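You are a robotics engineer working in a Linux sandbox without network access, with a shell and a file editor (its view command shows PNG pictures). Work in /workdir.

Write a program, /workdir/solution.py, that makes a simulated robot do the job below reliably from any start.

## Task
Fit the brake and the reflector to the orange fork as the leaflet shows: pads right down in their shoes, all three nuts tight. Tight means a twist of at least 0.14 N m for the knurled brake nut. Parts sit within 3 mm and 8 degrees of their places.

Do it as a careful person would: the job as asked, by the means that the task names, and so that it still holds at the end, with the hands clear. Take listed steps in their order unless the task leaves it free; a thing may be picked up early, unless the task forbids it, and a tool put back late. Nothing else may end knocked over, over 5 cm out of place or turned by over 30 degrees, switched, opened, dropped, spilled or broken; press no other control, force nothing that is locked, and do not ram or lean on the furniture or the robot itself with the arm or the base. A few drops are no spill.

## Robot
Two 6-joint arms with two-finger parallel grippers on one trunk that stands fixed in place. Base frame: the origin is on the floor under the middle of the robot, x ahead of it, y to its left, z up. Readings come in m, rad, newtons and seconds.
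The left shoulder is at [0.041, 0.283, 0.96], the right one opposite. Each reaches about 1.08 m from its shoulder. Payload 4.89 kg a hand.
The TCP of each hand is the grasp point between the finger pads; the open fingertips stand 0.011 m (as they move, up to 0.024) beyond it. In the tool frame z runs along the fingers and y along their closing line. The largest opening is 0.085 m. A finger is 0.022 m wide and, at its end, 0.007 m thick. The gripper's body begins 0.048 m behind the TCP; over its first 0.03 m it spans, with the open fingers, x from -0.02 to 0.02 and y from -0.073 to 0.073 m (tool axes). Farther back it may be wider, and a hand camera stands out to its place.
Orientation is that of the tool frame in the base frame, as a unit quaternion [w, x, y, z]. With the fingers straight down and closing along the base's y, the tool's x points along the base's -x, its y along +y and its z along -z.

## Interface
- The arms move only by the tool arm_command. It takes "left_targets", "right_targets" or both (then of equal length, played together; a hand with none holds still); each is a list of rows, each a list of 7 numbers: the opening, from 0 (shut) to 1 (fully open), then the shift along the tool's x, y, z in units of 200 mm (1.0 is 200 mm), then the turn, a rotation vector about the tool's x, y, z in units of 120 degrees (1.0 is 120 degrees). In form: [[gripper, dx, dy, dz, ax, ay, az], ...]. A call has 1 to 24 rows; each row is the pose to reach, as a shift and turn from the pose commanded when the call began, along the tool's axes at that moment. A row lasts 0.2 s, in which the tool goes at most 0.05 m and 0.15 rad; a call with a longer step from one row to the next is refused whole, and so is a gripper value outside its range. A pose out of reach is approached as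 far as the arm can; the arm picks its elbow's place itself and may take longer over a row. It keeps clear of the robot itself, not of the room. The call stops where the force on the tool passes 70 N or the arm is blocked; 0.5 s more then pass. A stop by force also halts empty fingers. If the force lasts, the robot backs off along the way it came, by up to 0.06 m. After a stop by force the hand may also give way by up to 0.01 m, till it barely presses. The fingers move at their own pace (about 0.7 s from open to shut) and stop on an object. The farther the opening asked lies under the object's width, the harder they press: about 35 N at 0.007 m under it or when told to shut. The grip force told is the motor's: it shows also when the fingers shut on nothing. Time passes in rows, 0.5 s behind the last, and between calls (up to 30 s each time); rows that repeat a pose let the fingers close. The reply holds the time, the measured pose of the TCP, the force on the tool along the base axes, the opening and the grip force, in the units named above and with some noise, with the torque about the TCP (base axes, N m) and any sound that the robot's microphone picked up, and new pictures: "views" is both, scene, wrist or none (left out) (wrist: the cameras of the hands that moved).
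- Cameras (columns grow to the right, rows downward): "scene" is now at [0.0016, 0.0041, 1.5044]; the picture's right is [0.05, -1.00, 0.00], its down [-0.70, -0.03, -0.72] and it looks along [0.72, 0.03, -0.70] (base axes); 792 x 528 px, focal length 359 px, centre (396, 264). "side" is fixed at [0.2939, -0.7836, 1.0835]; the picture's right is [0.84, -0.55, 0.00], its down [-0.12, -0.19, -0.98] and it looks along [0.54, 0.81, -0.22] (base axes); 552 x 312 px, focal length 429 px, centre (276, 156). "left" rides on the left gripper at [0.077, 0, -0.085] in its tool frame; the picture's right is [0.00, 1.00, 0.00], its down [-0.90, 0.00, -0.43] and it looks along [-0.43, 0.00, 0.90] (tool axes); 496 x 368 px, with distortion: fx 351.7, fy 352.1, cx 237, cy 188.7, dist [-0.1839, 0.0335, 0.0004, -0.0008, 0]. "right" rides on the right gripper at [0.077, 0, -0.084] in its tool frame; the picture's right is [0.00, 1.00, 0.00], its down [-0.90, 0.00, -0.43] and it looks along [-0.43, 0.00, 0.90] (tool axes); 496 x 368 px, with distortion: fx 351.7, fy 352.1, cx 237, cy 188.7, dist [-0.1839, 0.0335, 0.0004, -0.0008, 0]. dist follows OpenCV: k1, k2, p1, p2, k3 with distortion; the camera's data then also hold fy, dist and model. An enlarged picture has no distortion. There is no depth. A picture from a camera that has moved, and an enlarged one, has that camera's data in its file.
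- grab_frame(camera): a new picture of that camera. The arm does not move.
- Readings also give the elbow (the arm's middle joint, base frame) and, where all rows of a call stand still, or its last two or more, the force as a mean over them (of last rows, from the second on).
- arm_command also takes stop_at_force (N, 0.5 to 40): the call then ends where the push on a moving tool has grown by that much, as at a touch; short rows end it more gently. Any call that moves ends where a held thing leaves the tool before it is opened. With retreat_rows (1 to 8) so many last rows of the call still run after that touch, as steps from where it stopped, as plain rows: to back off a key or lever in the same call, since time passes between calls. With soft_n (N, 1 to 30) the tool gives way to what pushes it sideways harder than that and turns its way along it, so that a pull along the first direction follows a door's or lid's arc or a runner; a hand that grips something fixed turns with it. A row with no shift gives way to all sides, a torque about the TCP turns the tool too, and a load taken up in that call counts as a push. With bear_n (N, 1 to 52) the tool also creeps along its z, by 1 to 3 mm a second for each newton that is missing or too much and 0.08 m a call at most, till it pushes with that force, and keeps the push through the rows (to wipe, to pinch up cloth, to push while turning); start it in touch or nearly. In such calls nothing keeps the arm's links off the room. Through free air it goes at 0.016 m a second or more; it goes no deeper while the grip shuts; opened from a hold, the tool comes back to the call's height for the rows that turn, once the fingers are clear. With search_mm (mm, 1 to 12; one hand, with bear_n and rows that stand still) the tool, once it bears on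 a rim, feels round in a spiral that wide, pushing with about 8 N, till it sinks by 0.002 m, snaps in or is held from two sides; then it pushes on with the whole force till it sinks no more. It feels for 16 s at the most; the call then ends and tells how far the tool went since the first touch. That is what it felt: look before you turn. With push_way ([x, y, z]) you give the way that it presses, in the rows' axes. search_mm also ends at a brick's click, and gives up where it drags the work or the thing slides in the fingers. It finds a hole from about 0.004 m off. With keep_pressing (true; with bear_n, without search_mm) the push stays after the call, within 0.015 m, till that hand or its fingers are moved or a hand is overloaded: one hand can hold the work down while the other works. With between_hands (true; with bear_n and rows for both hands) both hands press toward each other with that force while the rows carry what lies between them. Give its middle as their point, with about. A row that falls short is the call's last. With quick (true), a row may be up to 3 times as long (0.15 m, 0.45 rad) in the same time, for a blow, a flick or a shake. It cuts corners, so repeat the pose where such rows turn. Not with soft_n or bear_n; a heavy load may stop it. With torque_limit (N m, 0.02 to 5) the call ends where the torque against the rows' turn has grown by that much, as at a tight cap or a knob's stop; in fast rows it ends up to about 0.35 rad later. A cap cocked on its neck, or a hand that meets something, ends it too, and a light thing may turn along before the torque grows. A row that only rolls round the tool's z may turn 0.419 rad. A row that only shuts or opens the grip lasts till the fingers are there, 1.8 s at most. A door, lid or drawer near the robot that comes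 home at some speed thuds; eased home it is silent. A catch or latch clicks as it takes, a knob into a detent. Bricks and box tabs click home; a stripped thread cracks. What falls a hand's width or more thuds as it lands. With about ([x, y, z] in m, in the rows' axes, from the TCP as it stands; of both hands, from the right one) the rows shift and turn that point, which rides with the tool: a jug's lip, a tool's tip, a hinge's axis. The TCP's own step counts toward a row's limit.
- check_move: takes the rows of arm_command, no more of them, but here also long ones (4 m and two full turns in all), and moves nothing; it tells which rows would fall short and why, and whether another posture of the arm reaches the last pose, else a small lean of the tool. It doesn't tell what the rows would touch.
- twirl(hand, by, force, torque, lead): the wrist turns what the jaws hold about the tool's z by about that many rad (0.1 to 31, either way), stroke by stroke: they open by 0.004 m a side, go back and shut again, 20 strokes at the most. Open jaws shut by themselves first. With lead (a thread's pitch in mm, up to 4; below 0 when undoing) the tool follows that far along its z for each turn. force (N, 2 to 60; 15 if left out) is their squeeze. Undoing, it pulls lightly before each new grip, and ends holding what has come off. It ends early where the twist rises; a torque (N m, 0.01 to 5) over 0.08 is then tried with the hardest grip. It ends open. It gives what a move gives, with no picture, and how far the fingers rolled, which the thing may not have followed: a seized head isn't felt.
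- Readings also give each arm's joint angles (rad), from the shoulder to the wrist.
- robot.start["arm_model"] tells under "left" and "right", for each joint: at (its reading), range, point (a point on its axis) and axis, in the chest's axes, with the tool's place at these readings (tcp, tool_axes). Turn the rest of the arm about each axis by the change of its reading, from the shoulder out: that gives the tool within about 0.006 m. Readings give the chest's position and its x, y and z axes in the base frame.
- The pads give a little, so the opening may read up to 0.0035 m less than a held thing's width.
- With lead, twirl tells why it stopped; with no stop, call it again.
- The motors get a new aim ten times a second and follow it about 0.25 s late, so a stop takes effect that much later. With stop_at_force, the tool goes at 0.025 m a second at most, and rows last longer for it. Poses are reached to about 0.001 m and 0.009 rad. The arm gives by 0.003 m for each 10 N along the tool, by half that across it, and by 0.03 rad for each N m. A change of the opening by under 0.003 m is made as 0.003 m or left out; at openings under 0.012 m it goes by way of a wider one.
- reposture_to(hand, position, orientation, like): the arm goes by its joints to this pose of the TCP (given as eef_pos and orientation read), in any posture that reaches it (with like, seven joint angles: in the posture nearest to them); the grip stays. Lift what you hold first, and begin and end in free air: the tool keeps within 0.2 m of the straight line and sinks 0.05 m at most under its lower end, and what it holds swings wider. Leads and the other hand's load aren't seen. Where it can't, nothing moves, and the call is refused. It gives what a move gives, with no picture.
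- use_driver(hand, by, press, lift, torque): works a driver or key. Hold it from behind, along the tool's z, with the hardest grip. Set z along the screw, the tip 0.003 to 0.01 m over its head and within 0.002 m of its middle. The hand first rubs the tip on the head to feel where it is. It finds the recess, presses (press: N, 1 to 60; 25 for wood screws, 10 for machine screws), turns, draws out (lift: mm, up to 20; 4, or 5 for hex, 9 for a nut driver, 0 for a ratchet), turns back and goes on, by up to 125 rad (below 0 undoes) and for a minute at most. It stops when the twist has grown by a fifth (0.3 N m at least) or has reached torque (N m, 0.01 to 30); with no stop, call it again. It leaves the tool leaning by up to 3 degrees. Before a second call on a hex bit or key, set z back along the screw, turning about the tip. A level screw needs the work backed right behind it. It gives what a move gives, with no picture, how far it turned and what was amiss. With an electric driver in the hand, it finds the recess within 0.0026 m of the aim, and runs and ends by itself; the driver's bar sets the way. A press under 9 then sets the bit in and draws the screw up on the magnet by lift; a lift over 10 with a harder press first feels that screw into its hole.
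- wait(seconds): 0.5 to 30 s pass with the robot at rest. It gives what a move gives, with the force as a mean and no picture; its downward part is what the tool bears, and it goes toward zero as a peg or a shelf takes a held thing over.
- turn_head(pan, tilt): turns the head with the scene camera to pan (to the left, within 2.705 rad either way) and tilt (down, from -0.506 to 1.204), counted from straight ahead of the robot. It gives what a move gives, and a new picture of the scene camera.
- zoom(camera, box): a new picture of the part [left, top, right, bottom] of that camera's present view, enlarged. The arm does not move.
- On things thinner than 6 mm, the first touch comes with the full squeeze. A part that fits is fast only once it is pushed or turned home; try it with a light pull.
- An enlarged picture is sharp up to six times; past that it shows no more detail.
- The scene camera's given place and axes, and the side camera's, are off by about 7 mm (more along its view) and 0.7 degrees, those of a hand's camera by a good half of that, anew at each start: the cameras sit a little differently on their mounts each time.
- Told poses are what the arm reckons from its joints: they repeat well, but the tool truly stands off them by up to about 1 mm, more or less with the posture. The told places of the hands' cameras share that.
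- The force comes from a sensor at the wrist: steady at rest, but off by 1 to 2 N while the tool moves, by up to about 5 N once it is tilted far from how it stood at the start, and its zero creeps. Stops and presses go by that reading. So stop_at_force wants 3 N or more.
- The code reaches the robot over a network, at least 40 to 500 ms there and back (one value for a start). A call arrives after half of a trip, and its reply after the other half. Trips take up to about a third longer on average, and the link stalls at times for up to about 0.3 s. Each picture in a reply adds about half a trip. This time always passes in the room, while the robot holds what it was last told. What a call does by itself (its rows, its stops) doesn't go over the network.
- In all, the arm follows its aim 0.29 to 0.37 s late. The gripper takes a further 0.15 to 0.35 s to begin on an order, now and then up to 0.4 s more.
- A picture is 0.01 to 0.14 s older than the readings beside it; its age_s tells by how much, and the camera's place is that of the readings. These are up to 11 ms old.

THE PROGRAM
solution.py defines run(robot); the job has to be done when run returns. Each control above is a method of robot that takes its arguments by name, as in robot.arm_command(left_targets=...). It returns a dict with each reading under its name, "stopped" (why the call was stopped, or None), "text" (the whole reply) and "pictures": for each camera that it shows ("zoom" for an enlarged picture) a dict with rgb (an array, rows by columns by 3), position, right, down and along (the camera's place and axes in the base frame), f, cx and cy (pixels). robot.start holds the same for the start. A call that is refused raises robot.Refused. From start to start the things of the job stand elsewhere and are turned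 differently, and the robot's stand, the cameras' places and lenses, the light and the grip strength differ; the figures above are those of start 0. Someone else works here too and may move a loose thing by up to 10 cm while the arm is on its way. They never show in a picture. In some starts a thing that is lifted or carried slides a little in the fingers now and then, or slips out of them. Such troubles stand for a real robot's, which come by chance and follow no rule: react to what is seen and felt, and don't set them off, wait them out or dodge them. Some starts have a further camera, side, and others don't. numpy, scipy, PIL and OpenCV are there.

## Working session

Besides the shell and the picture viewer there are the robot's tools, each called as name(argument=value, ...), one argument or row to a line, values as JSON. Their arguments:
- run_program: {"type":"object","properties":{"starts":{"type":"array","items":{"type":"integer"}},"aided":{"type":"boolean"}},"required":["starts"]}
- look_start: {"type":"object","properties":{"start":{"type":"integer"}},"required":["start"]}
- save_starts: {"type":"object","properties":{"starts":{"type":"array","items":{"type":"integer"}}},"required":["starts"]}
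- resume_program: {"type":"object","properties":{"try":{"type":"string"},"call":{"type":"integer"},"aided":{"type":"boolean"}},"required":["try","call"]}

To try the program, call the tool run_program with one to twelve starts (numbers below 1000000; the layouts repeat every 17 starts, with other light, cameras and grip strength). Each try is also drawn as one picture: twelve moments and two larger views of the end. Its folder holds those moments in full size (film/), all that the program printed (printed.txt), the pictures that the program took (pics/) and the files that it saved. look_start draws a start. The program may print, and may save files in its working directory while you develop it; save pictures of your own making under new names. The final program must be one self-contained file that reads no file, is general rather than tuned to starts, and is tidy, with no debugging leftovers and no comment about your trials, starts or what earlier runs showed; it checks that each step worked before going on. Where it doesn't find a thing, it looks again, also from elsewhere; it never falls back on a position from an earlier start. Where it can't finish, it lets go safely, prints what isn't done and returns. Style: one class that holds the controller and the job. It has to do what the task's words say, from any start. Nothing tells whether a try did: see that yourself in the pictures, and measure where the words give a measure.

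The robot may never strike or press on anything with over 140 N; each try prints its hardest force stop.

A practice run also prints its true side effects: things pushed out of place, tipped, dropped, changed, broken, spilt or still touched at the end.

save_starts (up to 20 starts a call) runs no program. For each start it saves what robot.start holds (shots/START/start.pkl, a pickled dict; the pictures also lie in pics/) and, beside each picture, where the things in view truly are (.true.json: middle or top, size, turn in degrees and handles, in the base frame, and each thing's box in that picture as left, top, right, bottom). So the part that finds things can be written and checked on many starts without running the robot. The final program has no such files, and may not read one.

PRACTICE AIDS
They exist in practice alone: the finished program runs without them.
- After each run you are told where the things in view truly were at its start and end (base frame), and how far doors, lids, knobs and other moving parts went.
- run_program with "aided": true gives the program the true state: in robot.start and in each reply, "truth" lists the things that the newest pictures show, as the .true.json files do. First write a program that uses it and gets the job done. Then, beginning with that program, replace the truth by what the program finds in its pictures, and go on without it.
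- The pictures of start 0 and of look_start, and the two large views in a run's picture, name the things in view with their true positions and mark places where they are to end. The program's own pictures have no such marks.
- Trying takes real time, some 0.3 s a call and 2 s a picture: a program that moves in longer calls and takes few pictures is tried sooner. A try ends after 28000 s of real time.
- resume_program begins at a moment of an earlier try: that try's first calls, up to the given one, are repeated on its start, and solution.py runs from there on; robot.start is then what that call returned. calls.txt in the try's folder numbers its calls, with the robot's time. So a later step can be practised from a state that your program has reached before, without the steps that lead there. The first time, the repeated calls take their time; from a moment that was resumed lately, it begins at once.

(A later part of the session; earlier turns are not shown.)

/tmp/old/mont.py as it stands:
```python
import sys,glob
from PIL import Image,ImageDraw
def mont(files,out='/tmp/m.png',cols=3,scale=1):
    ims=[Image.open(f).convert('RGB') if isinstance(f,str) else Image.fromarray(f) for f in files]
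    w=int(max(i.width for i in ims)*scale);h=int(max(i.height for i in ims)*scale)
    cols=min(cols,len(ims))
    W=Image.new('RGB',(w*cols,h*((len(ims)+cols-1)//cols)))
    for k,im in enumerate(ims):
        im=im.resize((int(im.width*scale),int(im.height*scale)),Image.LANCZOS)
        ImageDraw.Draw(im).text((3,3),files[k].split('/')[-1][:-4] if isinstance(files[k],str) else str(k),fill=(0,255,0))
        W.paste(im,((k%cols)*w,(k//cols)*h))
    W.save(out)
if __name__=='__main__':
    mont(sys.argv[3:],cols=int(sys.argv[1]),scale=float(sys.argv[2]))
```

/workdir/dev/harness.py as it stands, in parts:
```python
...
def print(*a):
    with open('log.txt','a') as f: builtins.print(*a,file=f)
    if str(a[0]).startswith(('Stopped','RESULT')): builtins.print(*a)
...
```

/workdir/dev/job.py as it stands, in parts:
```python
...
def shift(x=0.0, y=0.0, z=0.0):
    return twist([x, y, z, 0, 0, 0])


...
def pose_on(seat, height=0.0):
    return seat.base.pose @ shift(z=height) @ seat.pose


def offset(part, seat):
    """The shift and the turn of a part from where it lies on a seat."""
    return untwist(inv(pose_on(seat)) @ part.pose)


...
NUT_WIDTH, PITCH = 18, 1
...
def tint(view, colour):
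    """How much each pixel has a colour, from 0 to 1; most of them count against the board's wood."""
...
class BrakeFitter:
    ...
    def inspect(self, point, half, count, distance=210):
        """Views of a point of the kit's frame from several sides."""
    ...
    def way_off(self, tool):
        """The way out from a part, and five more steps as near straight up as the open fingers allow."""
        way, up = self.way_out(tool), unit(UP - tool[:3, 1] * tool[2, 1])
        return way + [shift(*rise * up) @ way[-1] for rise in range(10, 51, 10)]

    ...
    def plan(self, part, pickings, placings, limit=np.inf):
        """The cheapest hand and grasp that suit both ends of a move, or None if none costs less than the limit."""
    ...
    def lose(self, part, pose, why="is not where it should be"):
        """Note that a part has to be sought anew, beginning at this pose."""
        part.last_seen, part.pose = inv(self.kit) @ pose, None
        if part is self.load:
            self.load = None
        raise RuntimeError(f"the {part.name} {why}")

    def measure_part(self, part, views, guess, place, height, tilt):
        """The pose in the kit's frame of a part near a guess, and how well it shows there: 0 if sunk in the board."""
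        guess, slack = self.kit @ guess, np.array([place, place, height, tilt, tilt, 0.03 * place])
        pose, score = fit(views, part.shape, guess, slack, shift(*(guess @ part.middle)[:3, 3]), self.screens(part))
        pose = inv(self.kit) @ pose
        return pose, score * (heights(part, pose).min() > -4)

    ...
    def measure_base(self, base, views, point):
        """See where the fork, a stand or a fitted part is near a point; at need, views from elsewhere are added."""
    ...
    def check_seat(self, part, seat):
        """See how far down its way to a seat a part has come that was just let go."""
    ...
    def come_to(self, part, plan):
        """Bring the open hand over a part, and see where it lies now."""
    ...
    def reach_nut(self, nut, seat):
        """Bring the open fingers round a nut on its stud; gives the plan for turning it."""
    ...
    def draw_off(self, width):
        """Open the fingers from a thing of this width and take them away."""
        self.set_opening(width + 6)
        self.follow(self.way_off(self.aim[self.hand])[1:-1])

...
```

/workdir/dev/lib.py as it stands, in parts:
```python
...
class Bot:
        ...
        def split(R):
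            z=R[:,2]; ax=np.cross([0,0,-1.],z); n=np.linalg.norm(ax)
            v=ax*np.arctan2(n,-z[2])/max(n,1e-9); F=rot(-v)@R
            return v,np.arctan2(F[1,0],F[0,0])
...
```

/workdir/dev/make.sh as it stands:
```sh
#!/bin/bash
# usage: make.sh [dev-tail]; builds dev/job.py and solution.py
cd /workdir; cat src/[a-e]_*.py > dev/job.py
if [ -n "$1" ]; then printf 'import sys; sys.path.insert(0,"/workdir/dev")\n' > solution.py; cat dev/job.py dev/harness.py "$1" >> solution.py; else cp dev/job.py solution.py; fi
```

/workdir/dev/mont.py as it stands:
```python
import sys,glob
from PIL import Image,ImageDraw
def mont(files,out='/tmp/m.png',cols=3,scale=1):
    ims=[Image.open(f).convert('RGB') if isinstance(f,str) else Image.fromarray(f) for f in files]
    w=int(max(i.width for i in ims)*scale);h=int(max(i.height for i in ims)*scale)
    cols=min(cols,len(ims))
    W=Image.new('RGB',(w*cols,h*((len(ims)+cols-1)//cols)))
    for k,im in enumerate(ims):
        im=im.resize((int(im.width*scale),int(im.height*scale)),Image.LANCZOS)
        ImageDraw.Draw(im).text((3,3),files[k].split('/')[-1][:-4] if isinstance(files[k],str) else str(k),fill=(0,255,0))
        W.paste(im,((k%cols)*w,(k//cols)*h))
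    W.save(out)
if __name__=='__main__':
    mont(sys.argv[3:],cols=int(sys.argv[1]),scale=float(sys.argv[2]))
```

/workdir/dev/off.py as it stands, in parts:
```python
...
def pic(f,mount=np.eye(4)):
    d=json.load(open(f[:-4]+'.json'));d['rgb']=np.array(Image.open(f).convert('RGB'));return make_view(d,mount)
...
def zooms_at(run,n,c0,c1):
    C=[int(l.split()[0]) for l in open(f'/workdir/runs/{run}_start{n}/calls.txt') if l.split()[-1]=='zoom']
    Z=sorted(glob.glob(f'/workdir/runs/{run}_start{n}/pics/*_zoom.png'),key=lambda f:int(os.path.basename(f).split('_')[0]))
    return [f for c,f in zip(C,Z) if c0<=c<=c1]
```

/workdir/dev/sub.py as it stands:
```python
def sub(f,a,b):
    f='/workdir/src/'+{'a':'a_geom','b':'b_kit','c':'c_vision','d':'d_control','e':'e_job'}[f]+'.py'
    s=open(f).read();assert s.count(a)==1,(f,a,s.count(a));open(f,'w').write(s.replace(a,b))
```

run_program(
  starts=[525,512,522,307,310,179],
  aided=true,
)

```text
start 525: the program ran to its end; ended at 784 s after 491 calls; force stops 0; side effects: none; picture: runs/038_start525/film.png
truly, at the start (base frame, m): cradle brake arm middle [0.734, 0.479, 0.743], turned 132.0 degrees; clamp brake arm middle [0.713, -0.181, 0.74], turned 81.0 degrees; brake pad middle [0.76, 0.28, 0.769], turned -90.0 degrees; boss washer middle [0.75, 0.18, 0.752], turned -90.0 degrees; booster sleeve middle [0.805, 0.18, 0.757], turned -90.0 degrees; brake pad middle [0.76, 0.235, 0.769], turned -90.0 degrees; boss washer middle [0.75, 0.132, 0.752], turned -90.0 degrees; booster sleeve middle [0.805, 0.132, 0.757], turned -90.0 degrees; brake booster middle [0.935, 0.459, 0.753], turned -90.0 degrees; white reflector middle [0.935, -0.243, 0.754], turned -90.0 degrees; knurled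 brake nut middle [0.775, 0.065, 0.756], turned -90.0 degrees; knurled brake nut middle [0.775, 0.015, 0.756], turned -90.0 degrees; knurled brake nut middle [0.775, -0.035, 0.756], turned -90.0 degrees
truly, at the end (base frame, m): cradle brake arm middle [0.734, 0.479, 0.743], turned 132.0 degrees; clamp brake arm middle [0.712, -0.181, 0.74], turned 81.0 degrees; brake pad middle [0.76, 0.28, 0.769], turned -90.0 degrees; boss washer middle [0.749, 0.18, 0.752], turned -90.0 degrees; booster sleeve middle [0.804, 0.18, 0.757], turned -90.0 degrees; brake pad middle [0.759, 0.235, 0.769], turned -90.0 degrees; boss washer middle [0.749, 0.132, 0.752], turned -90.0 degrees; booster sleeve middle [0.804, 0.132, 0.757], turned -90.0 degrees; brake booster middle [0.935, 0.459, 0.753], turned -90.0 degrees; white reflector middle [0.941, -0.048, 0.812], turned -90.0 degrees; knurled brake nut middle [0.774, 0.065, 0.756], turned -90.0 degrees; knurled brake nut middle [0.774, 0.015, 0.756], turned -90.0 degrees; knurled brake nut middle [0.941, -0.02, 0.815], turned -92.0 degrees; fork jig middle [0.938, 0.111, 0.793], turned -89.0 degrees; brake board middle [0.859, 0.115, 0.759], turned -90.0 degrees; leaflet middle [1.166, 0.143, 0.863], turned -97.0 degrees

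start 512: the program ran to its end; ended at 819 s after 490 calls; force stops 0; side effects: none; picture: runs/038_start512/film.png
truly, at the start (base frame, m): cradle brake arm middle [0.792, 0.508, 0.743], turned 44.0 degrees; clamp brake arm middle [0.712, -0.169, 0.742], turned 48.0 degrees; brake pad middle [0.76, 0.28, 0.769], turned -90.0 degrees; boss washer middle [0.75, 0.18, 0.752], turned -90.0 degrees; booster sleeve middle [0.805, 0.18, 0.757], turned -90.0 degrees; brake pad middle [0.76, 0.235, 0.769], turned -90.0 degrees; boss washer middle [0.75, 0.132, 0.752], turned -90.0 degrees; booster sleeve middle [0.805, 0.132, 0.757], turned -90.0 degrees; brake booster middle [0.935, 0.459, 0.753], turned -90.0 degrees; white reflector middle [0.935, -0.243, 0.754], turned -90.0 degrees; knurled brake nut middle [0.775, 0.065, 0.756], turned -90.0 degrees; knurled brake nut middle [0.775, 0.015, 0.756], turned -90.0 degrees; knurled brake nut middle [0.775, -0.035, 0.756], turned -90.0 degrees
truly, at the end (base frame, m): cradle brake arm middle [0.792, 0.508, 0.743], turned 44.0 degrees; clamp brake arm middle [0.709, -0.167, 0.741], turned 52.0 degrees; brake pad middle [0.76, 0.28, 0.769], turned -90.0 degrees; boss washer middle [0.75, 0.18, 0.752], turned -90.0 degrees; booster sleeve middle [0.805, 0.18, 0.757], turned -90.0 degrees; brake pad middle [0.76, 0.235, 0.769], turned -90.0 degrees; boss washer middle [0.75, 0.132, 0.752], turned -90.0 degrees; booster sleeve middle [0.805, 0.132, 0.757], turned -90.0 degrees; brake booster middle [0.935, 0.459, 0.753], turned -90.0 degrees; white reflector middle [0.941, -0.048, 0.812], turned -89.0 degrees; knurled brake nut middle [0.774, 0.065, 0.756], turned -90.0 degrees; knurled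 brake nut middle [0.774, 0.015, 0.756], turned -90.0 degrees; knurled brake nut middle [0.941, -0.02, 0.815], turned 69.0 degrees; fork jig middle [0.939, 0.111, 0.793], turned -89.0 degrees; brake board middle [0.86, 0.115, 0.759], turned -90.0 degrees; leaflet middle [1.173, 0.05, 0.863], turned -82.0 degrees

start 522: the program ran to its end; ended at 873 s after 505 calls; force stops 0; side effects: none; picture: runs/038_start522/film.png
truly, at the start (base frame, m): cradle brake arm middle [0.785, 0.35, 0.764], turned 91.0 degrees; clamp brake arm middle [0.803, -0.301, 0.772], turned -128.0 degrees; brake pad middle [0.76, 0.18, 0.769], turned -90.0 degrees; boss washer middle [0.75, 0.08, 0.752], turned -90.0 degrees; booster sleeve middle [0.805, 0.08, 0.757], turned -90.0 degrees; brake pad middle [0.76, 0.135, 0.769], turned -90.0 degrees; boss washer middle [0.75, 0.032, 0.752], turned -90.0 degrees; booster sleeve middle [0.805, 0.032, 0.757], turned -90.0 degrees; brake booster middle [0.935, 0.359, 0.753], turned -90.0 degrees; white reflector middle [0.935, -0.343, 0.754], turned -90.0 degrees; knurled brake nut middle [0.775, -0.035, 0.756], turned -90.0 degrees; knurled brake nut middle [0.775, -0.085, 0.756], turned -90.0 degrees; knurled brake nut middle [0.775, -0.135, 0.756], turned -90.0 degrees
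truly, at the end (base frame, m): cradle brake arm middle [0.763, 0.342, 0.743], turned 119.0 degrees; clamp brake arm middle [0.802, -0.299, 0.773], turned -135.0 degrees; brake pad middle [0.76, 0.18, 0.769], turned -90.0 degrees; boss washer middle [0.75, 0.08, 0.752], turned -90.0 degrees; booster sleeve middle [0.805, 0.08, 0.757], turned -90.0 degrees; brake pad middle [0.76, 0.135, 0.769], turned -90.0 degrees; boss washer middle [0.75, 0.032, 0.752], turned -90.0 degrees; booster sleeve middle [0.805, 0.032, 0.757], turned -90.0 degrees; brake booster middle [0.935, 0.359, 0.753], turned -90.0 degrees; white reflector middle [0.936, -0.147, 0.812], turned -91.0 degrees; knurled brake nut middle [0.775, -0.035, 0.756], turned -90.0 degrees; knurled brake nut middle [0.775, -0.085, 0.756], turned -90.0 degrees; knurled brake nut middle [0.936, -0.119, 0.815], turned -152.0 degrees; fork jig middle [0.936, 0.012, 0.793], turned -90.0 degrees; brake board middle [0.86, 0.015, 0.759], turned -90.0 degrees; leaflet middle [1.186, 0.052, 0.863], turned -81.0 degrees

start 307: the program ran to its end; ended at 818 s after 483 calls; force stops 0; side effects: none; picture: runs/038_start307/film.png
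truly, at the start (base frame, m): cradle brake arm middle [0.704, 0.345, 0.743], turned 90.0 degrees; clamp brake arm middle [0.773, -0.31, 0.745], turned 65.0 degrees; brake pad middle [0.71, 0.23, 0.769], turned -90.0 degrees; boss washer middle [0.7, 0.13, 0.752], turned -90.0 degrees; booster sleeve middle [0.755, 0.13, 0.757], turned -90.0 degrees; brake pad middle [0.71, 0.185, 0.769], turned -90.0 degrees; boss washer middle [0.7, 0.082, 0.752], turned -90.0 degrees; booster sleeve middle [0.755, 0.082, 0.757], turned -90.0 degrees; brake booster middle [0.885, 0.409, 0.753], turned -90.0 degrees; white reflector middle [0.885, -0.293, 0.754], turned -90.0 degrees; knurled brake nut middle [0.725, 0.015, 0.756], turned -90.0 degrees; knurled brake nut middle [0.725, -0.035, 0.756], turned -90.0 degrees; knurled brake nut middle [0.725, -0.085, 0.756], turned -90.0 degrees
truly, at the end (base frame, m): cradle brake arm middle [0.705, 0.345, 0.743], turned 90.0 degrees; clamp brake arm middle [0.773, -0.309, 0.745], turned 65.0 degrees; brake pad middle [0.71, 0.23, 0.769], turned -90.0 degrees; boss washer middle [0.7, 0.13, 0.752], turned -90.0 degrees; booster sleeve middle [0.755, 0.13, 0.757], turned -90.0 degrees; brake pad middle [0.71, 0.185, 0.769], turned -90.0 degrees; boss washer middle [0.7, 0.082, 0.752], turned -90.0 degrees; booster sleeve middle [0.755, 0.082, 0.757], turned -90.0 degrees; brake booster middle [0.885, 0.409, 0.753], turned -90.0 degrees; white reflector middle [0.885, -0.097, 0.812], turned -91.0 degrees; knurled brake nut middle [0.725, 0.015, 0.756], turned -90.0 degrees; knurled brake nut middle [0.725, -0.035, 0.756], turned -90.0 degrees; knurled brake nut middle [0.885, -0.069, 0.815], turned -180.0 degrees; fork jig middle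 [0.885, 0.062, 0.793], turned -90.0 degrees; brake board middle [0.81, 0.065, 0.759], turned -90.0 degrees; leaflet middle [1.141, 0.036, 0.863], turned -78.0 degrees

start 310: the program ran to its end; ended at 803 s after 487 calls; force stops 0; side effects: none; picture: runs/038_start310/film.png
truly, at the start (base frame, m): cradle brake arm middle [0.727, 0.475, 0.741], turned -132.0 degrees; clamp brake arm middle [0.805, -0.233, 0.745], turned 22.0 degrees; brake pad middle [0.76, 0.28, 0.769], turned -90.0 degrees; boss washer middle [0.75, 0.18, 0.752], turned -90.0 degrees; booster sleeve middle [0.805, 0.18, 0.757], turned -90.0 degrees; brake pad middle [0.76, 0.235, 0.769], turned -90.0 degrees; boss washer middle [0.75, 0.132, 0.752], turned -90.0 degrees; booster sleeve middle [0.805, 0.132, 0.757], turned -90.0 degrees; brake booster middle [0.935, 0.459, 0.753], turned -90.0 degrees; white reflector middle [0.935, -0.243, 0.754], turned -90.0 degrees; knurled brake nut middle [0.775, 0.065, 0.756], turned -90.0 degrees; knurled brake nut middle [0.775, 0.015, 0.756], turned -90.0 degrees; knurled brake nut middle [0.775, -0.035, 0.756], turned -90.0 degrees
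truly, at the end (base frame, m): cradle brake arm middle [0.727, 0.475, 0.741], turned -131.0 degrees; clamp brake arm middle [0.804, -0.232, 0.745], turned 22.0 degrees; brake pad middle [0.759, 0.28, 0.769], turned -90.0 degrees; boss washer middle [0.749, 0.18, 0.752], turned -90.0 degrees; booster sleeve middle [0.804, 0.18, 0.757], turned -90.0 degrees; brake pad middle [0.759, 0.235, 0.769], turned -90.0 degrees; booster sleeve middle [0.804, 0.132, 0.757], turned -90.0 degrees; brake booster middle [0.934, 0.459, 0.753], turned -90.0 degrees; white reflector middle [0.944, -0.047, 0.812], turned -89.0 degrees; knurled brake nut middle [0.774, 0.065, 0.756], turned -90.0 degrees; knurled brake nut middle [0.774, 0.015, 0.756], turned -90.0 degrees; knurled brake nut middle [0.944, -0.02, 0.815], turned 63.0 degrees; fork jig middle [0.94, 0.111, 0.793], turned -88.0 degrees; brake board middle [0.859, 0.115, 0.759], turned -90.0 degrees; leaflet middle [1.194, 0.138, 0.863], turned -94.0 degrees

start 179: the program ran to its end; ended at 972 s after 497 calls; force stops 0; side effects: none; picture: runs/038_start179/film.png
truly, at the start (base frame, m): cradle brake arm middle [0.722, 0.312, 0.743], turned -12.0 degrees; clamp brake arm middle [0.72, -0.15, 0.741], turned -66.0 degrees; brake pad middle [0.76, 0.18, 0.769], turned -90.0 degrees; boss washer middle [0.75, 0.08, 0.752], turned -90.0 degrees; booster sleeve middle [0.805, 0.08, 0.757], turned -90.0 degrees; brake pad middle [0.76, 0.135, 0.769], turned -90.0 degrees; boss washer middle [0.75, 0.032, 0.752], turned -90.0 degrees; booster sleeve middle [0.805, 0.032, 0.757], turned -90.0 degrees; brake booster middle [0.935, 0.359, 0.753], turned -90.0 degrees; white reflector middle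 [0.935, -0.343, 0.754], turned -90.0 degrees; knurled brake nut middle [0.775, -0.035, 0.756], turned -90.0 degrees; knurled brake nut middle [0.775, -0.085, 0.756], turned -90.0 degrees; knurled brake nut middle [0.775, -0.135, 0.756], turned -90.0 degrees
truly, at the end (base frame, m): cradle brake arm middle [0.722, 0.313, 0.743], turned -12.0 degrees; clamp brake arm middle [0.72, -0.15, 0.741], turned -66.0 degrees; brake pad middle [0.76, 0.18, 0.769], turned -90.0 degrees; boss washer middle [0.75, 0.08, 0.752], turned -90.0 degrees; booster sleeve middle [0.805, 0.08, 0.757], turned -90.0 degrees; brake pad middle [0.76, 0.135, 0.769], turned -90.0 degrees; boss washer middle [0.75, 0.032, 0.752], turned -90.0 degrees; booster sleeve middle [0.805, 0.032, 0.757], turned -90.0 degrees; brake booster middle [0.935, 0.359, 0.753], turned -90.0 degrees; white reflector middle [0.936, -0.147, 0.812], turned -90.0 degrees; knurled brake nut middle [0.775, -0.035, 0.756], turned -90.0 degrees; knurled brake nut middle [0.775, -0.085, 0.756], turned -90.0 degrees; knurled brake nut middle [0.936, -0.119, 0.815], turned -41.0 degrees; fork jig middle [0.936, 0.012, 0.793], turned -90.0 degrees; brake board middle [0.86, 0.015, 0.759], turned -90.0 degrees; leaflet middle [1.191, 0.051, 0.863], turned -82.0 degrees
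```

```bash
cd /workdir; for s in 525 512 522 307 310 179; do echo == $s; grep '^X' runs/038_start$s/log.txt | cut -c1-330; done
```

```text
== 525
X h 6.3 -120 lean 48
X round1 -89 0.182 -90 grip 21.7
X round -90 0.15 -90
X round -91 0.146 -91
X slow [-91]
X quick [-91, -91, -91]
X flick [-91, -92]
X undo 1@-92 -9@-92 -2@-92 -10@-91 -15@-91 -23@-91 -21@-91 -15@-91 -9@-91 -5@-91 -10@-91 2@-91 -3@-91 -11@-91
X redo -5@-91 6@-91 13@-91 24@-91 11@-91 11@-91 13@-91 12@-91 5@-91 12@-91 5@-91 6@-91 2@-91 -3@-91 1@-91 4@-91 15@-91 14@-91 8@-92 10@-92 11@-92
X redo -7@-92 10@-92 9@-92 15@-92 13@-92 11@-92 15@-92 9@-92 10@-92 10@-92 6@-92 5@-92 1@-92 -3@-92 -3@-92 2@-92 7@-92 14@-92 14@-92 17@-92 11@-92
X normal [-92, -92, -92]
X quick [-92, -92, -92]
== 512
X h 6.5 45 lean 48
X round1 73 0.186 73 grip 24.4
X round 72 0.182 72
X round 71 0.164 71
X slow [70]
X quick [70, 70, 70]
X flick [70, 70]
X undo -0@70 -13@70 -14@70 -11@70 -7@70 -3@70 -10@70 -8@70 -18@70 -18@70 -16@71 -17@71 -10@71 -8@71
X redo 0@71 9@71 5@71 5@71 8@71 6@71 1@71 -3@71 4@71 9@71 5@71 14@71 17@70 4@70 19@70 14@70 13@70 9@70 10@70 7@70 4@70
X redo -4@70 7@70 10@70 11@70 7@70 2@70 8@70 1@70 4@70 9@70 8@70 15@70 19@70 23@70 21@70 13@70 11@70 17@70 11@70 7@70 3@70
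X normal [70, 70, 69]
X quick [69, 69, 69]
== 522
X h 6.3 -176 lean 36
X round1 -148 0.176 -148 grip 25.4
X round -149 0.218 -150
X round -150 0.187 -151
X slow [-151]
X quick [-151, -151, -151]
X flick [-151, -152]
X undo -3@-152 -13@-152 -16@-151 -22@-151 -13@-151 -13@-151 -9@-151 -8@-151 -8@-151 -5@-151 -1@-151 -9@-151 -13@-151 -20@-151
X redo -4@-150 2@-150 5@-150 10@-150 12@-151 15@-151 19@-151 20@-151 16@-151 14@-151 13@-151 12@-151 9@-151 12@-151 4@-151 4@-151 3@-151 9@-151 13@-151 15@-151 17@-151
X redo -10@-151 1@-151 6@-151 8@-151 13@-151 15@-151 15@-151 22@-151 18@-151 18@-151 16@-152 13@-152 11@-152 8@-152 3@-152 1@-152 2@-152 9@-152 10@-152 15@-152 14@-152
X normal [-152, -152, -152]
X quick [-152, -152, -152]
== 307
X h 5.0 158 lean 6
X round1 -44 0.024 -84 grip 23.0
X round -175 0.164 -176
X round -177 0.168 -177
X slow [-178]
X quick [-178, -178, -178]
X flick [-178, -178]
X undo 2@-178 -5@-178 -9@-178 -13@-178 -18@-178 -19@-178 -15@-178 -12@-178 -9@-178 -7@-177 -7@-177 -4@-177 -9@-177 -11@-177
X redo -3@-177 12@-177 13@-177 15@-177 18@-178 17@-178 14@-178 12@-178 12@-178 11@-178 -3@-178 8@-178 6@-178 7@-178 3@-178 3@-178 11@-178 12@-178 15@-178 18@-178 17@-178
X redo -3@-178 9@-178 14@-178 13@-178 16@-178 15@-178 15@-178 9@-178 11@-178 5@-178 7@-178 9@-178 7@-178 6@-178 5@-178 6@-178 3@-178 12@-179 14@-179 17@-179 17@-179
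X normal [-179, -179, -179]
X quick [-179, -179, -179]
X TWIRL 0.14 the twist at the wrist rose to the torque asked for 203, 0.0, 0.456, 1.655, 1.573, 2.103]|right_elbow: [0.4421, -0.3139, 1.1131]|chest position: [-0.0, 0.0002, 0.96]|chest axes: [[1.0, 0.0, 0.0], [0.0, 1.0, 0.0], [0.0, 0.0, 1.0]]|head pan, tilt: [0.002, 0.7]|fingers rolled: 0.017|strokes: 2|stopped: the twist at the
X TWIRL 0.2 None  0.0275|right_grasp_force: 0.1|right_joint angles: [0.251, 1.203, 0.0, 0.454, 1.655, 1.571, 2.581]|right_elbow: [0.4421, -0.3139, 1.1131]|chest position: [-0.0, 0.0002, 0.96]|chest axes: [[1.0, 0.0, 0.0], [0.0, 1.0, 0.0], [0.0, 0.0, 1.0]]|head pan, tilt: [0.002, 0.7]|fingers rolled: 1.501|strokes: 3 -180
X TWIRL 0.3 None  0.0268|right_grasp_force: 0.1|right_joint angles: [0.253, 1.203, 0.0, 0.456, 1.656, 1.573, 1.991]|right_elbow: [0.4421, -0.3139, 1.1131]|chest position: [-0.0, 0.0002, 0.96]|chest axes: [[1.0, 0.0, 0.0], [0.0, 1.0, 0.0], [0.0, 0.0, 1.0]]|head pan, tilt: [0.002, 0.7]|fingers rolled: 1.501|strokes: 2 -180
== 310
X h 6.0 37 lean 48
X round1 67 0.169 66 grip 21.7
X round 66 0.156 65
X round 65 0.183 64
X slow [64]
X quick [64, 64, 64]
X flick [64, 64]
X undo -7@64 -10@64 -10@64 -7@64 -12@64 -12@64 -17@64 -20@64 -14@64 -6@64 -8@64 -5@64 -5@64 -9@64
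X redo 1@64 17@64 18@64 20@64 15@64 13@64 13@64 12@64 12@64 14@64 6@64 9@64 8@64 14@64 20@64 23@64 18@64 14@64 10@64 10@64 9@64
X redo 5@64 16@64 22@64 14@64 10@64 16@64 13@64 16@64 14@64 14@64 5@64 9@64 9@64 15@64 17@63 22@63 17@63 23@63 17@63 9@63 12@63
X normal [63, 63, 63]
X quick [63, 63, 63]
== 179
X h 6.3 -64 lean 30
X round1 -38 0.094 -38 grip 22.1
X round -39 0.162 -39
X round -40 0.123 -40
X slow [-41]
X quick [-41, -41, -41]
X flick [-41, -41]
X undo -1@-41 -9@-41 -6@-41 -6@-41 -10@-41 3@-41 -13@-41 -19@-41 -17@-41 -15@-40 -16@-40 -12@-40 -11@-40 -2@-40
X redo 3@-40 9@-40 8@-40 10@-40 5@-40 2@-40 1@-40 -4@-40 -3@-40 -0@-40 -4@-40 8@-40 13@-40 10@-40 15@-40 6@-40 11@-40 7@-41 4@-41 5@-41 9@-41
X redo 4@-41 10@-41 6@-41 7@-41 7@-41 8@-41 6@-41 1@-41 -2@-41 2@-41 6@-41 8@-41 6@-41 13@-41 13@-41 17@-41 12@-41 9@-41 9@-41 5@-41 7@-41
X normal [-41, -41, -41]
X quick [-41, -41, -41]
```

```bash
cd /workdir/dev; cat > v5.py <<'EOF'
from off import *
run,n,c0,c1,k=sys.argv[1],*map(int,sys.argv[2:6])
C=[int(l.split()[0]) for l in open(f'/workdir/runs/{run}_start{n}/calls.txt') if l.split()[-1]=='zoom']
C=[c for c in C if c0<=c<=c1];Z=zooms_at(run,n,c0,c1)
if k==0: S=[(c,z) for c,z in zip(C,Z) if c-1 in C]
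else: S=list(zip(C,Z))[::k]
print([c for c,z in S])
mont([(255*(pic(f).rgb/255.)**.75).astype('u1') for c,f in S],cols=4,scale=.5)
EOF
python v5.py 037 519 125 440 0
```

```text
[135, 155, 177, 206, 224, 246, 269, 290, 312, 340, 394, 429]
```

View /tmp/m.png

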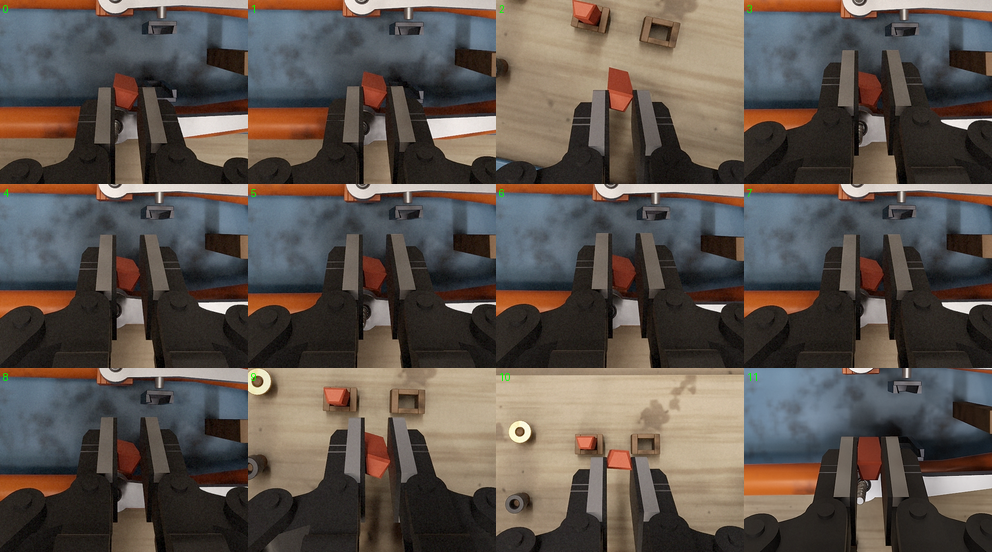

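```bash
cd /workdir/dev; sed -i 's/scale=.5)/scale=float(sys.argv[6]) if len(sys.argv)>6 else .5)/' v5.py; python v5.py 037 519 368 386 1 .75
```

```text
[369, 371, 373, 375, 377, 379, 381, 384]
```

View /tmp/m.png

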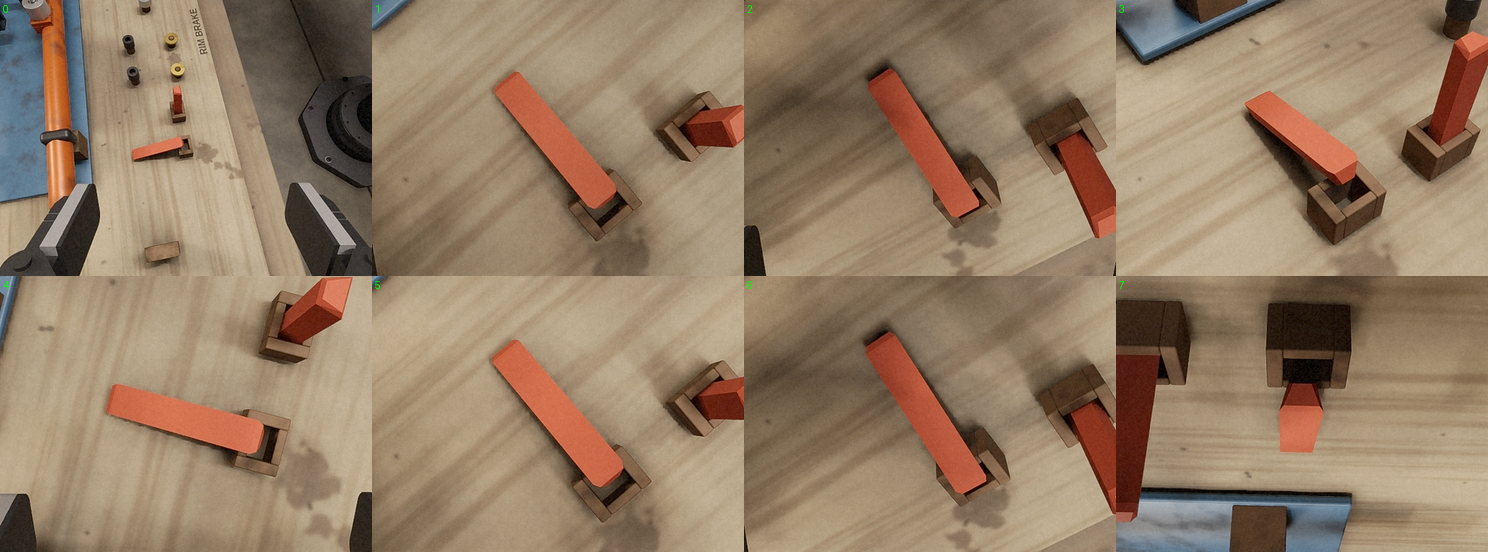

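```bash
cd /workdir/dev; cat > v7.py <<'EOF'
from off import *
Z=zooms_at('037',519,371,377)
V=[pic(f) for f in Z]
im=[(255*(v.rgb/255.)**.75).astype('u1') for v in V]
def crop(k,x,y,r=40):
    x,y=int(x/.75),int(y/.75);return cv2.resize(im[k][y-r:y+r,x-r:x+r],None,fx=4.5,fy=4.5,interpolation=cv2.INTER_CUBIC)
mont([crop(0,510-372,85),crop(1,885-744,82),crop(2,1265-1116,103),crop(3,120,400-276),crop(0,598-372,192),crop(1,960-744,202),crop(2,1342-1116,168),crop(3,250,437-276)],cols=4,scale=1)
EOF
python v7.py
```

```text
(no output)
```

View /tmp/m.png

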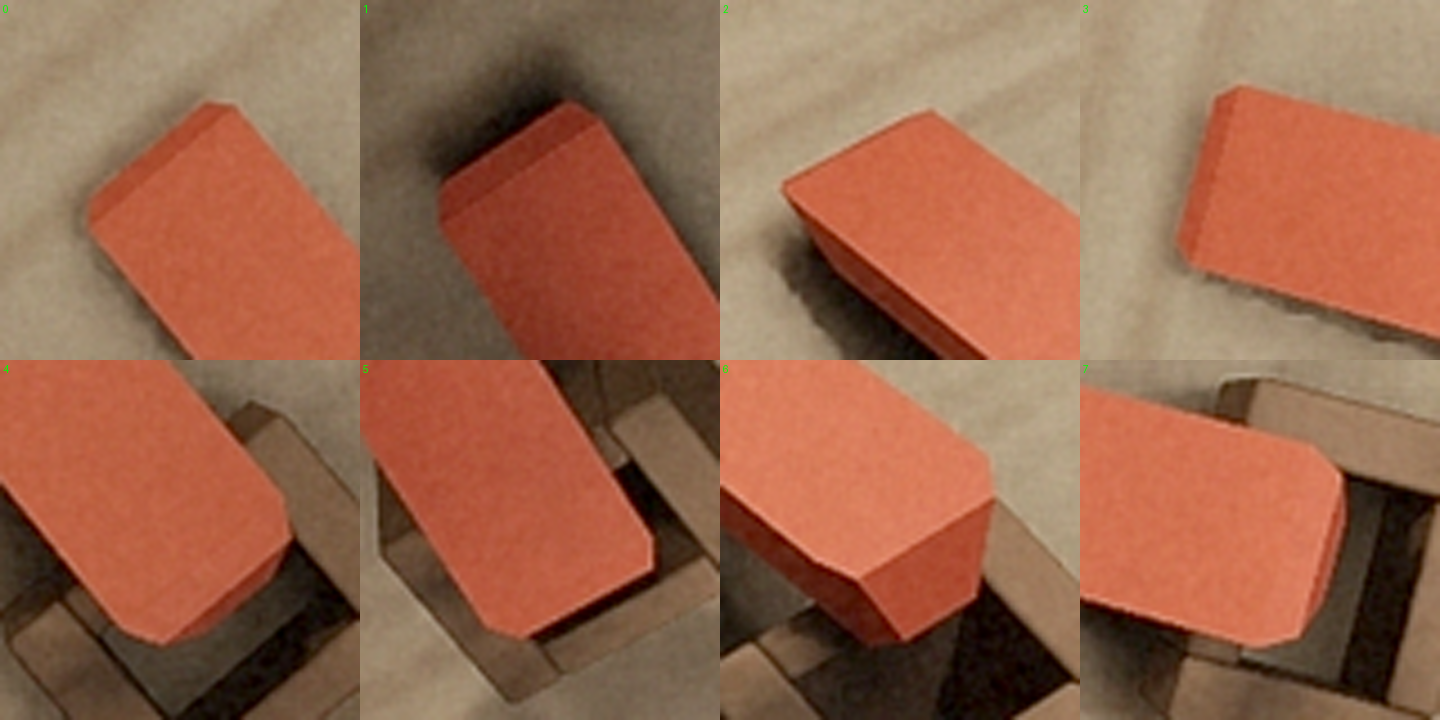

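```bash
cd /workdir/dev; cat > pat.py <<'EOF'
import sys,re,glob
for run in sys.argv[1:]:
  for d in sorted(glob.glob(f'/workdir/runs/{run}_start*')):
    s=''.join('Z' if l.split()[-1]=='zoom' else '.' for l in open(d+'/calls.txt'))
    out='';pos=0
    for m in re.finditer(r'Z\.{1,2}ZZ|\.{60,}',s):
        n=s[pos:m.start()].count('Z');pos=m.end()
        out+=(f' {n}' if n else '')+(f'L' if m[0][0]=='Z' else 'S')+(f'@{m.end()}' if n not in(5,) and m[0][0]=='Z' else '')
    print(d[-12:],out)
EOF
python pat.py 034 037; cat > ed.py <<'EOF'
from sub import sub
sub('e','''        """Run a nut down its thread and tighten it with the hardest grip; says whether it is down and fast."""
        turning = self.reach_nut(nut, seat)
        for turns in (offset(nut, seat)[2] / PITCH + 0.7, 1.2, 1.2):
''','''        """Run a nut down its thread and tighten it with the hardest grip; says whether it is down and fast.

        Even where the fingers slip on it, each round takes the nut a little farther.
        """
        turning = self.reach_nut(nut, seat)
        for turns in (offset(nut, seat)[2] / PITCH + 0.7, 1.2, 0.8, 0.4, 0.4):
''')
EOF
python ed.py
```

```text
034_start306  25L@67 5L 5L 10L@195 5L 5L 5L 5L 5L 5L 5S 5L 5S 5L 5L 5S
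034_start307  25L@68 5L 5L 5L 5L 5L 5L 5L 5L 5L 15L@466 5L 5S 5L 5S 5L 5L 5S
034_start308  25L@70 5L 5L 5L 10L@229 5L 5L 5L 5L 5L 5L 5S 5L 5S 5L 5L 5S
034_start309  25L@68 5L 5L 5L 10L@230 5L 5L 5L 5L 5L 5L 5S 5L 5S 5L 5L 5S
034_start310  25L@69 5L 5L 10L@208 10L@266 5L 5L 5L 5L 5L 5S 5LL@644 5S 5L 5L 5S
034_start311  25L@69 5LL@119 5L 5L 10L@266 10L@336 5L 5L 5L 5L 5L 5S 5L 5S 5L 5L 5S
034_start314  25L@68 5L 5L 5L 5L 5L 5L 5L 5L 5L 5L 5S 5L 5S 5L 5L 5S
034_start316  25L@68 5L 5L 5L 10L@234 5L 5L 5L 5L 5L 5L 5S 5L 5S 5L 5L 5S
034_start317  25L@69 5L 5L 5L 5L 10L@267 5L 5L 5L 5L 5L 5L 5S 5L 5S 5L 5LL@821 5S
034_start318  25L@67 5L 5L 10L@208 5L 5L 5L 5L 5L 5L 5S 5L 5S 18L@724 5L 5S
034_start319  25L@68 5L 5L 5L 5L 5L 5L 5L 5L 5L 5L 5S 5L 5S 5L 5L 5S
034_start320  25L@68 5L 5L 10L@199 5L 5L 5L 5L 5L 5L 5S 5L 5S 5L 5L 5S
037_start510  25L@68 5L 5L 10L@191 5L 5L 5L 5L 5L 5L 5S 5L 5S 5L 5L 5S
037_start512  25L@69 5L 5L 5L 10L@237 5L 5L 5L 5L 5L 5L 5S 5L 5S 5L 5L 5S
037_start513  25L@68 5L 5L 15L@219 10L@292 5L 5L 5L 5L 5L 5L 5S 5L 5S 5L 5L 5S
037_start515  25L@69 5L 5L 5L 10L@238 5L 5L 5L 5L 5L 5L 5S 5L 5S 5L 5L 5S
037_start516  25L@69 5L 5L 10L@201 5L 5L 5L 5L 5L 5L 5S 5L 5S 5L 5L 5S
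037_start517  25L@68 18L@139 21L@216 5L 5L 5L 5L 5L 5L 5L 5L 5S 5L 5S 5L 5L 5S
037_start519  25L@68 5L 5LL@155 3L@177 5LL@224L@246L@269L@290L@312 3L@340 15L@394 5L 5L 10L@532L@553 5L 5L 5L 5L 5L 5S 5L 5S 5L 5L 5S
037_start520  25L@68 18L@140 5L 5L 5L 5L 5L 5L 5L 5L 5L 5S 5L 5S 5L 5L 5S
037_start521  25L@67 5L 5L 5L 5L 10L@266 5L 5L 5L 5L 5L 5L 5S
037_start522  64L@176 5L 15L@261 5L 5L 5LL@390 10L@470 5L 5L 5L 5L 5L 5S 5L 5S 5L 5L 5S
037_start525  25L@68 5L 5L 5L 5L 5L 5L 5L 5L 5L 5L 5S 5L 5S 5L 5L 5S
037_start526  25L@72 5L 5L 10L@197 5L 5L 5L 5L 5L 5L 5L 5S 5L 5S 5L 5L 5S
```

```bash
cd /workdir/dev; cat > v7.py <<'EOF'
from off import *
run,n=sys.argv[1],int(sys.argv[2])
Z=[zooms_at(run,n,int(c),int(c))[0] for c in sys.argv[3:]]
mont([(255*(pic(f).rgb/255.)**.75).astype('u1') for f in Z],cols=4,scale=.7)
EOF
python v7.py 037 522 52 86 124 162 54 88 126 164 56 92 129 167
```

```text
Traceback (most recent call last):
  File "/workdir/dev/v7.py", line 3, in <module>
    Z=[zooms_at(run,n,int(c),int(c))[0] for c in sys.argv[3:]]
       ~~~~~~~~~~~~~~~~~~~~~~~~~~~~~^^^
IndexError: list index out of range
```

View /tmp/m.png

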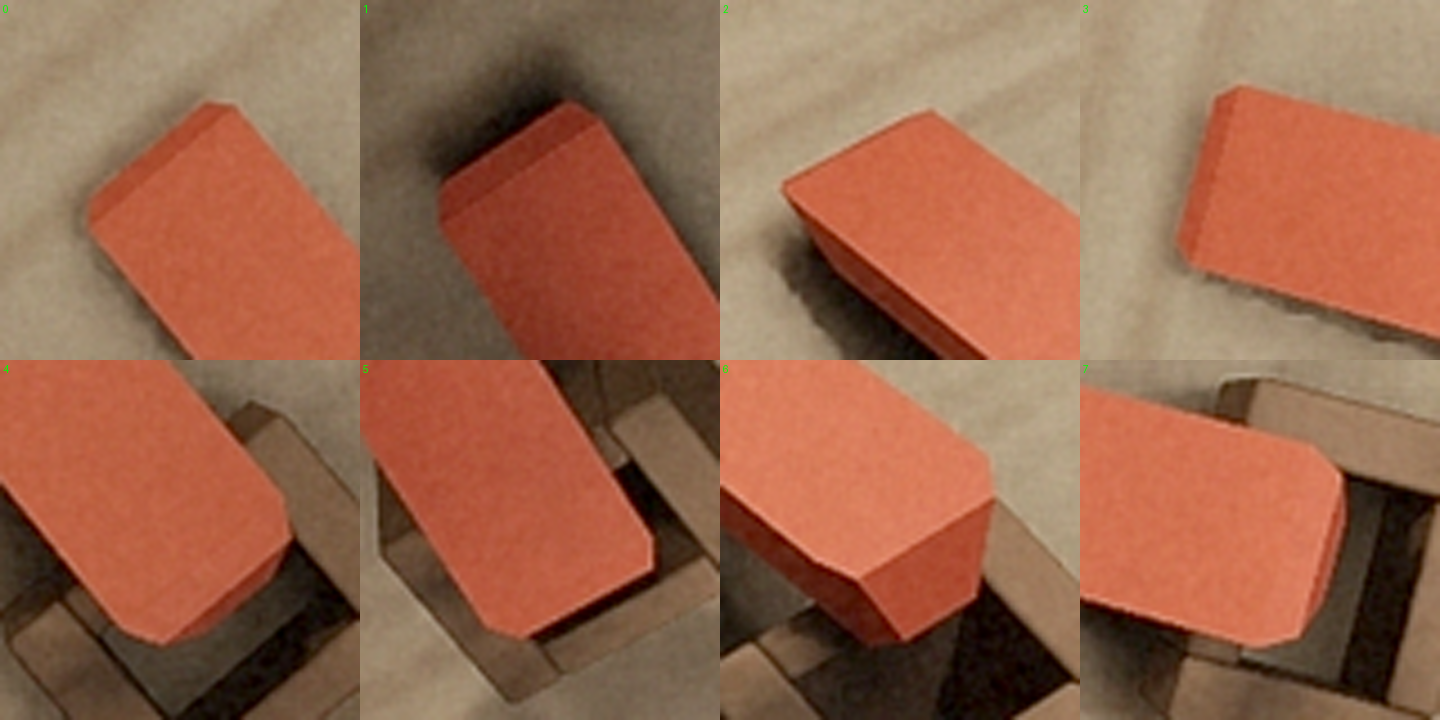

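```bash
cd /workdir/dev; sed -i 's/zooms_at(run,n,int(c),int(c))/zooms_at(run,n,int(c),int(c)+9)/' v7.py; python v7.py 037 522 52 86 122 160 54 88 124 162 56 91 128 164
```

```text
(no output)
```

View /tmp/m.png

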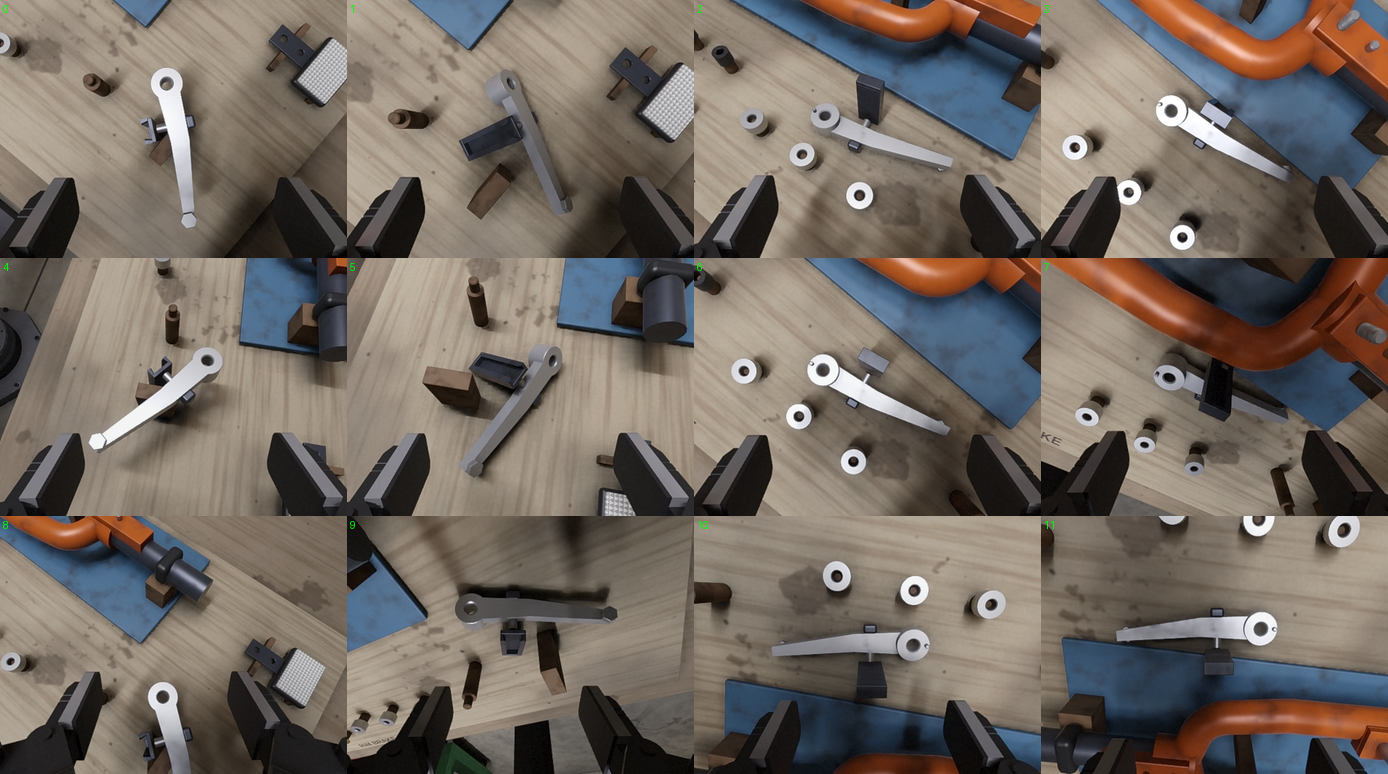

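```bash
cd /workdir/dev; cat > ed.py <<'EOF'
from sub import sub
sub('e','''        views = self.inspect(nut.pose[:3, 3], 35, 3, 170)
        self.measure_base(seat.base, views, (self.kit @ nut.pose)[:3, 3])
        pose, score = self.measure_part(nut, views, nut.pose, 1, 2, 0)
        if score < 0.42:
            self.lose(nut, self.kit @ nut.pose)
        nut.pose = pose
        plan.axis = self.kit @ shift(*pose[:2, 3], pose_on(seat)[2, 3])
''','''        self.measure_nut(nut)
        plan.axis = self.kit @ shift(*nut.pose[:2, 3], pose_on(seat)[2, 3])
''')
sub('e','''    def place_of(self, seat, height=0.0):
''','''    def measure_nut(self, nut):
        """See where a nut stands on its stud."""
        views = self.inspect(nut.pose[:3, 3], 35, 3, 170)
        self.measure_base(self.fork, views, (self.kit @ nut.pose)[:3, 3])
        pose, score = self.measure_part(nut, views, nut.pose, 1, 2, 0)
        if score < 0.42:
            self.lose(nut, self.kit @ nut.pose)
        nut.pose = pose

    def place_of(self, seat, height=0.0):
''')
sub('e','''        self.draw_off(NUT_WIDTH)
        self.check_seat(nut, seat)
''','''        self.draw_off(NUT_WIDTH)
        nut.pose = pose_on(seat, 1)
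        self.measure_nut(nut)
''')
sub('e','''        self.come_to(part, plan)
        tool = self.kit @ part.pose @ plan.grasp
        way = self.way_off(tool)[-4::-1]
        part.misses.append(part.pose @ plan.grasp)
''','''        part.misses.append(part.pose @ plan.turned @ plan.grasp)
        self.come_to(part, plan)
        tool = self.kit @ part.pose @ plan.grasp
        way = self.way_off(tool)[-4::-1]
''')
EOF
python ed.py; ./make.sh; cat > v8.py <<'EOF'
from off import *
ims=[]
for run in ('034','037'):
  for d in sorted(glob.glob(f'/workdir/runs/{run}_start*')):
    n=int(d.split('start')[1])
    C=[int(l.split()[0]) for l in open(d+'/calls.txt') if l.split()[-1]=='zoom'];Z=zooms_at(run,n,0,9999);k=0
    for c,f in zip(C,Z):
        if c-1 in C and k<2:
            v=pic(f);r=tint(v,'red');h,w=r.shape
            if 600<v.f<1150 and r[h//2-25:h//2+25,w//2-20:w//2+20].mean()>.35 and c<400:
                im=(255*(v.rgb/255.)**.75).astype('u1')[h//2-95:h//2+95,w//2-75:w//2+75].copy();cv2.putText(im,f'{n}@{c}',(30,14),0,.5,(255,255,0));ims.append(im);k+=1
print(len(ims));mont(ims,cols=10,scale=1)
EOF
python v8.py
```

```text
28
```

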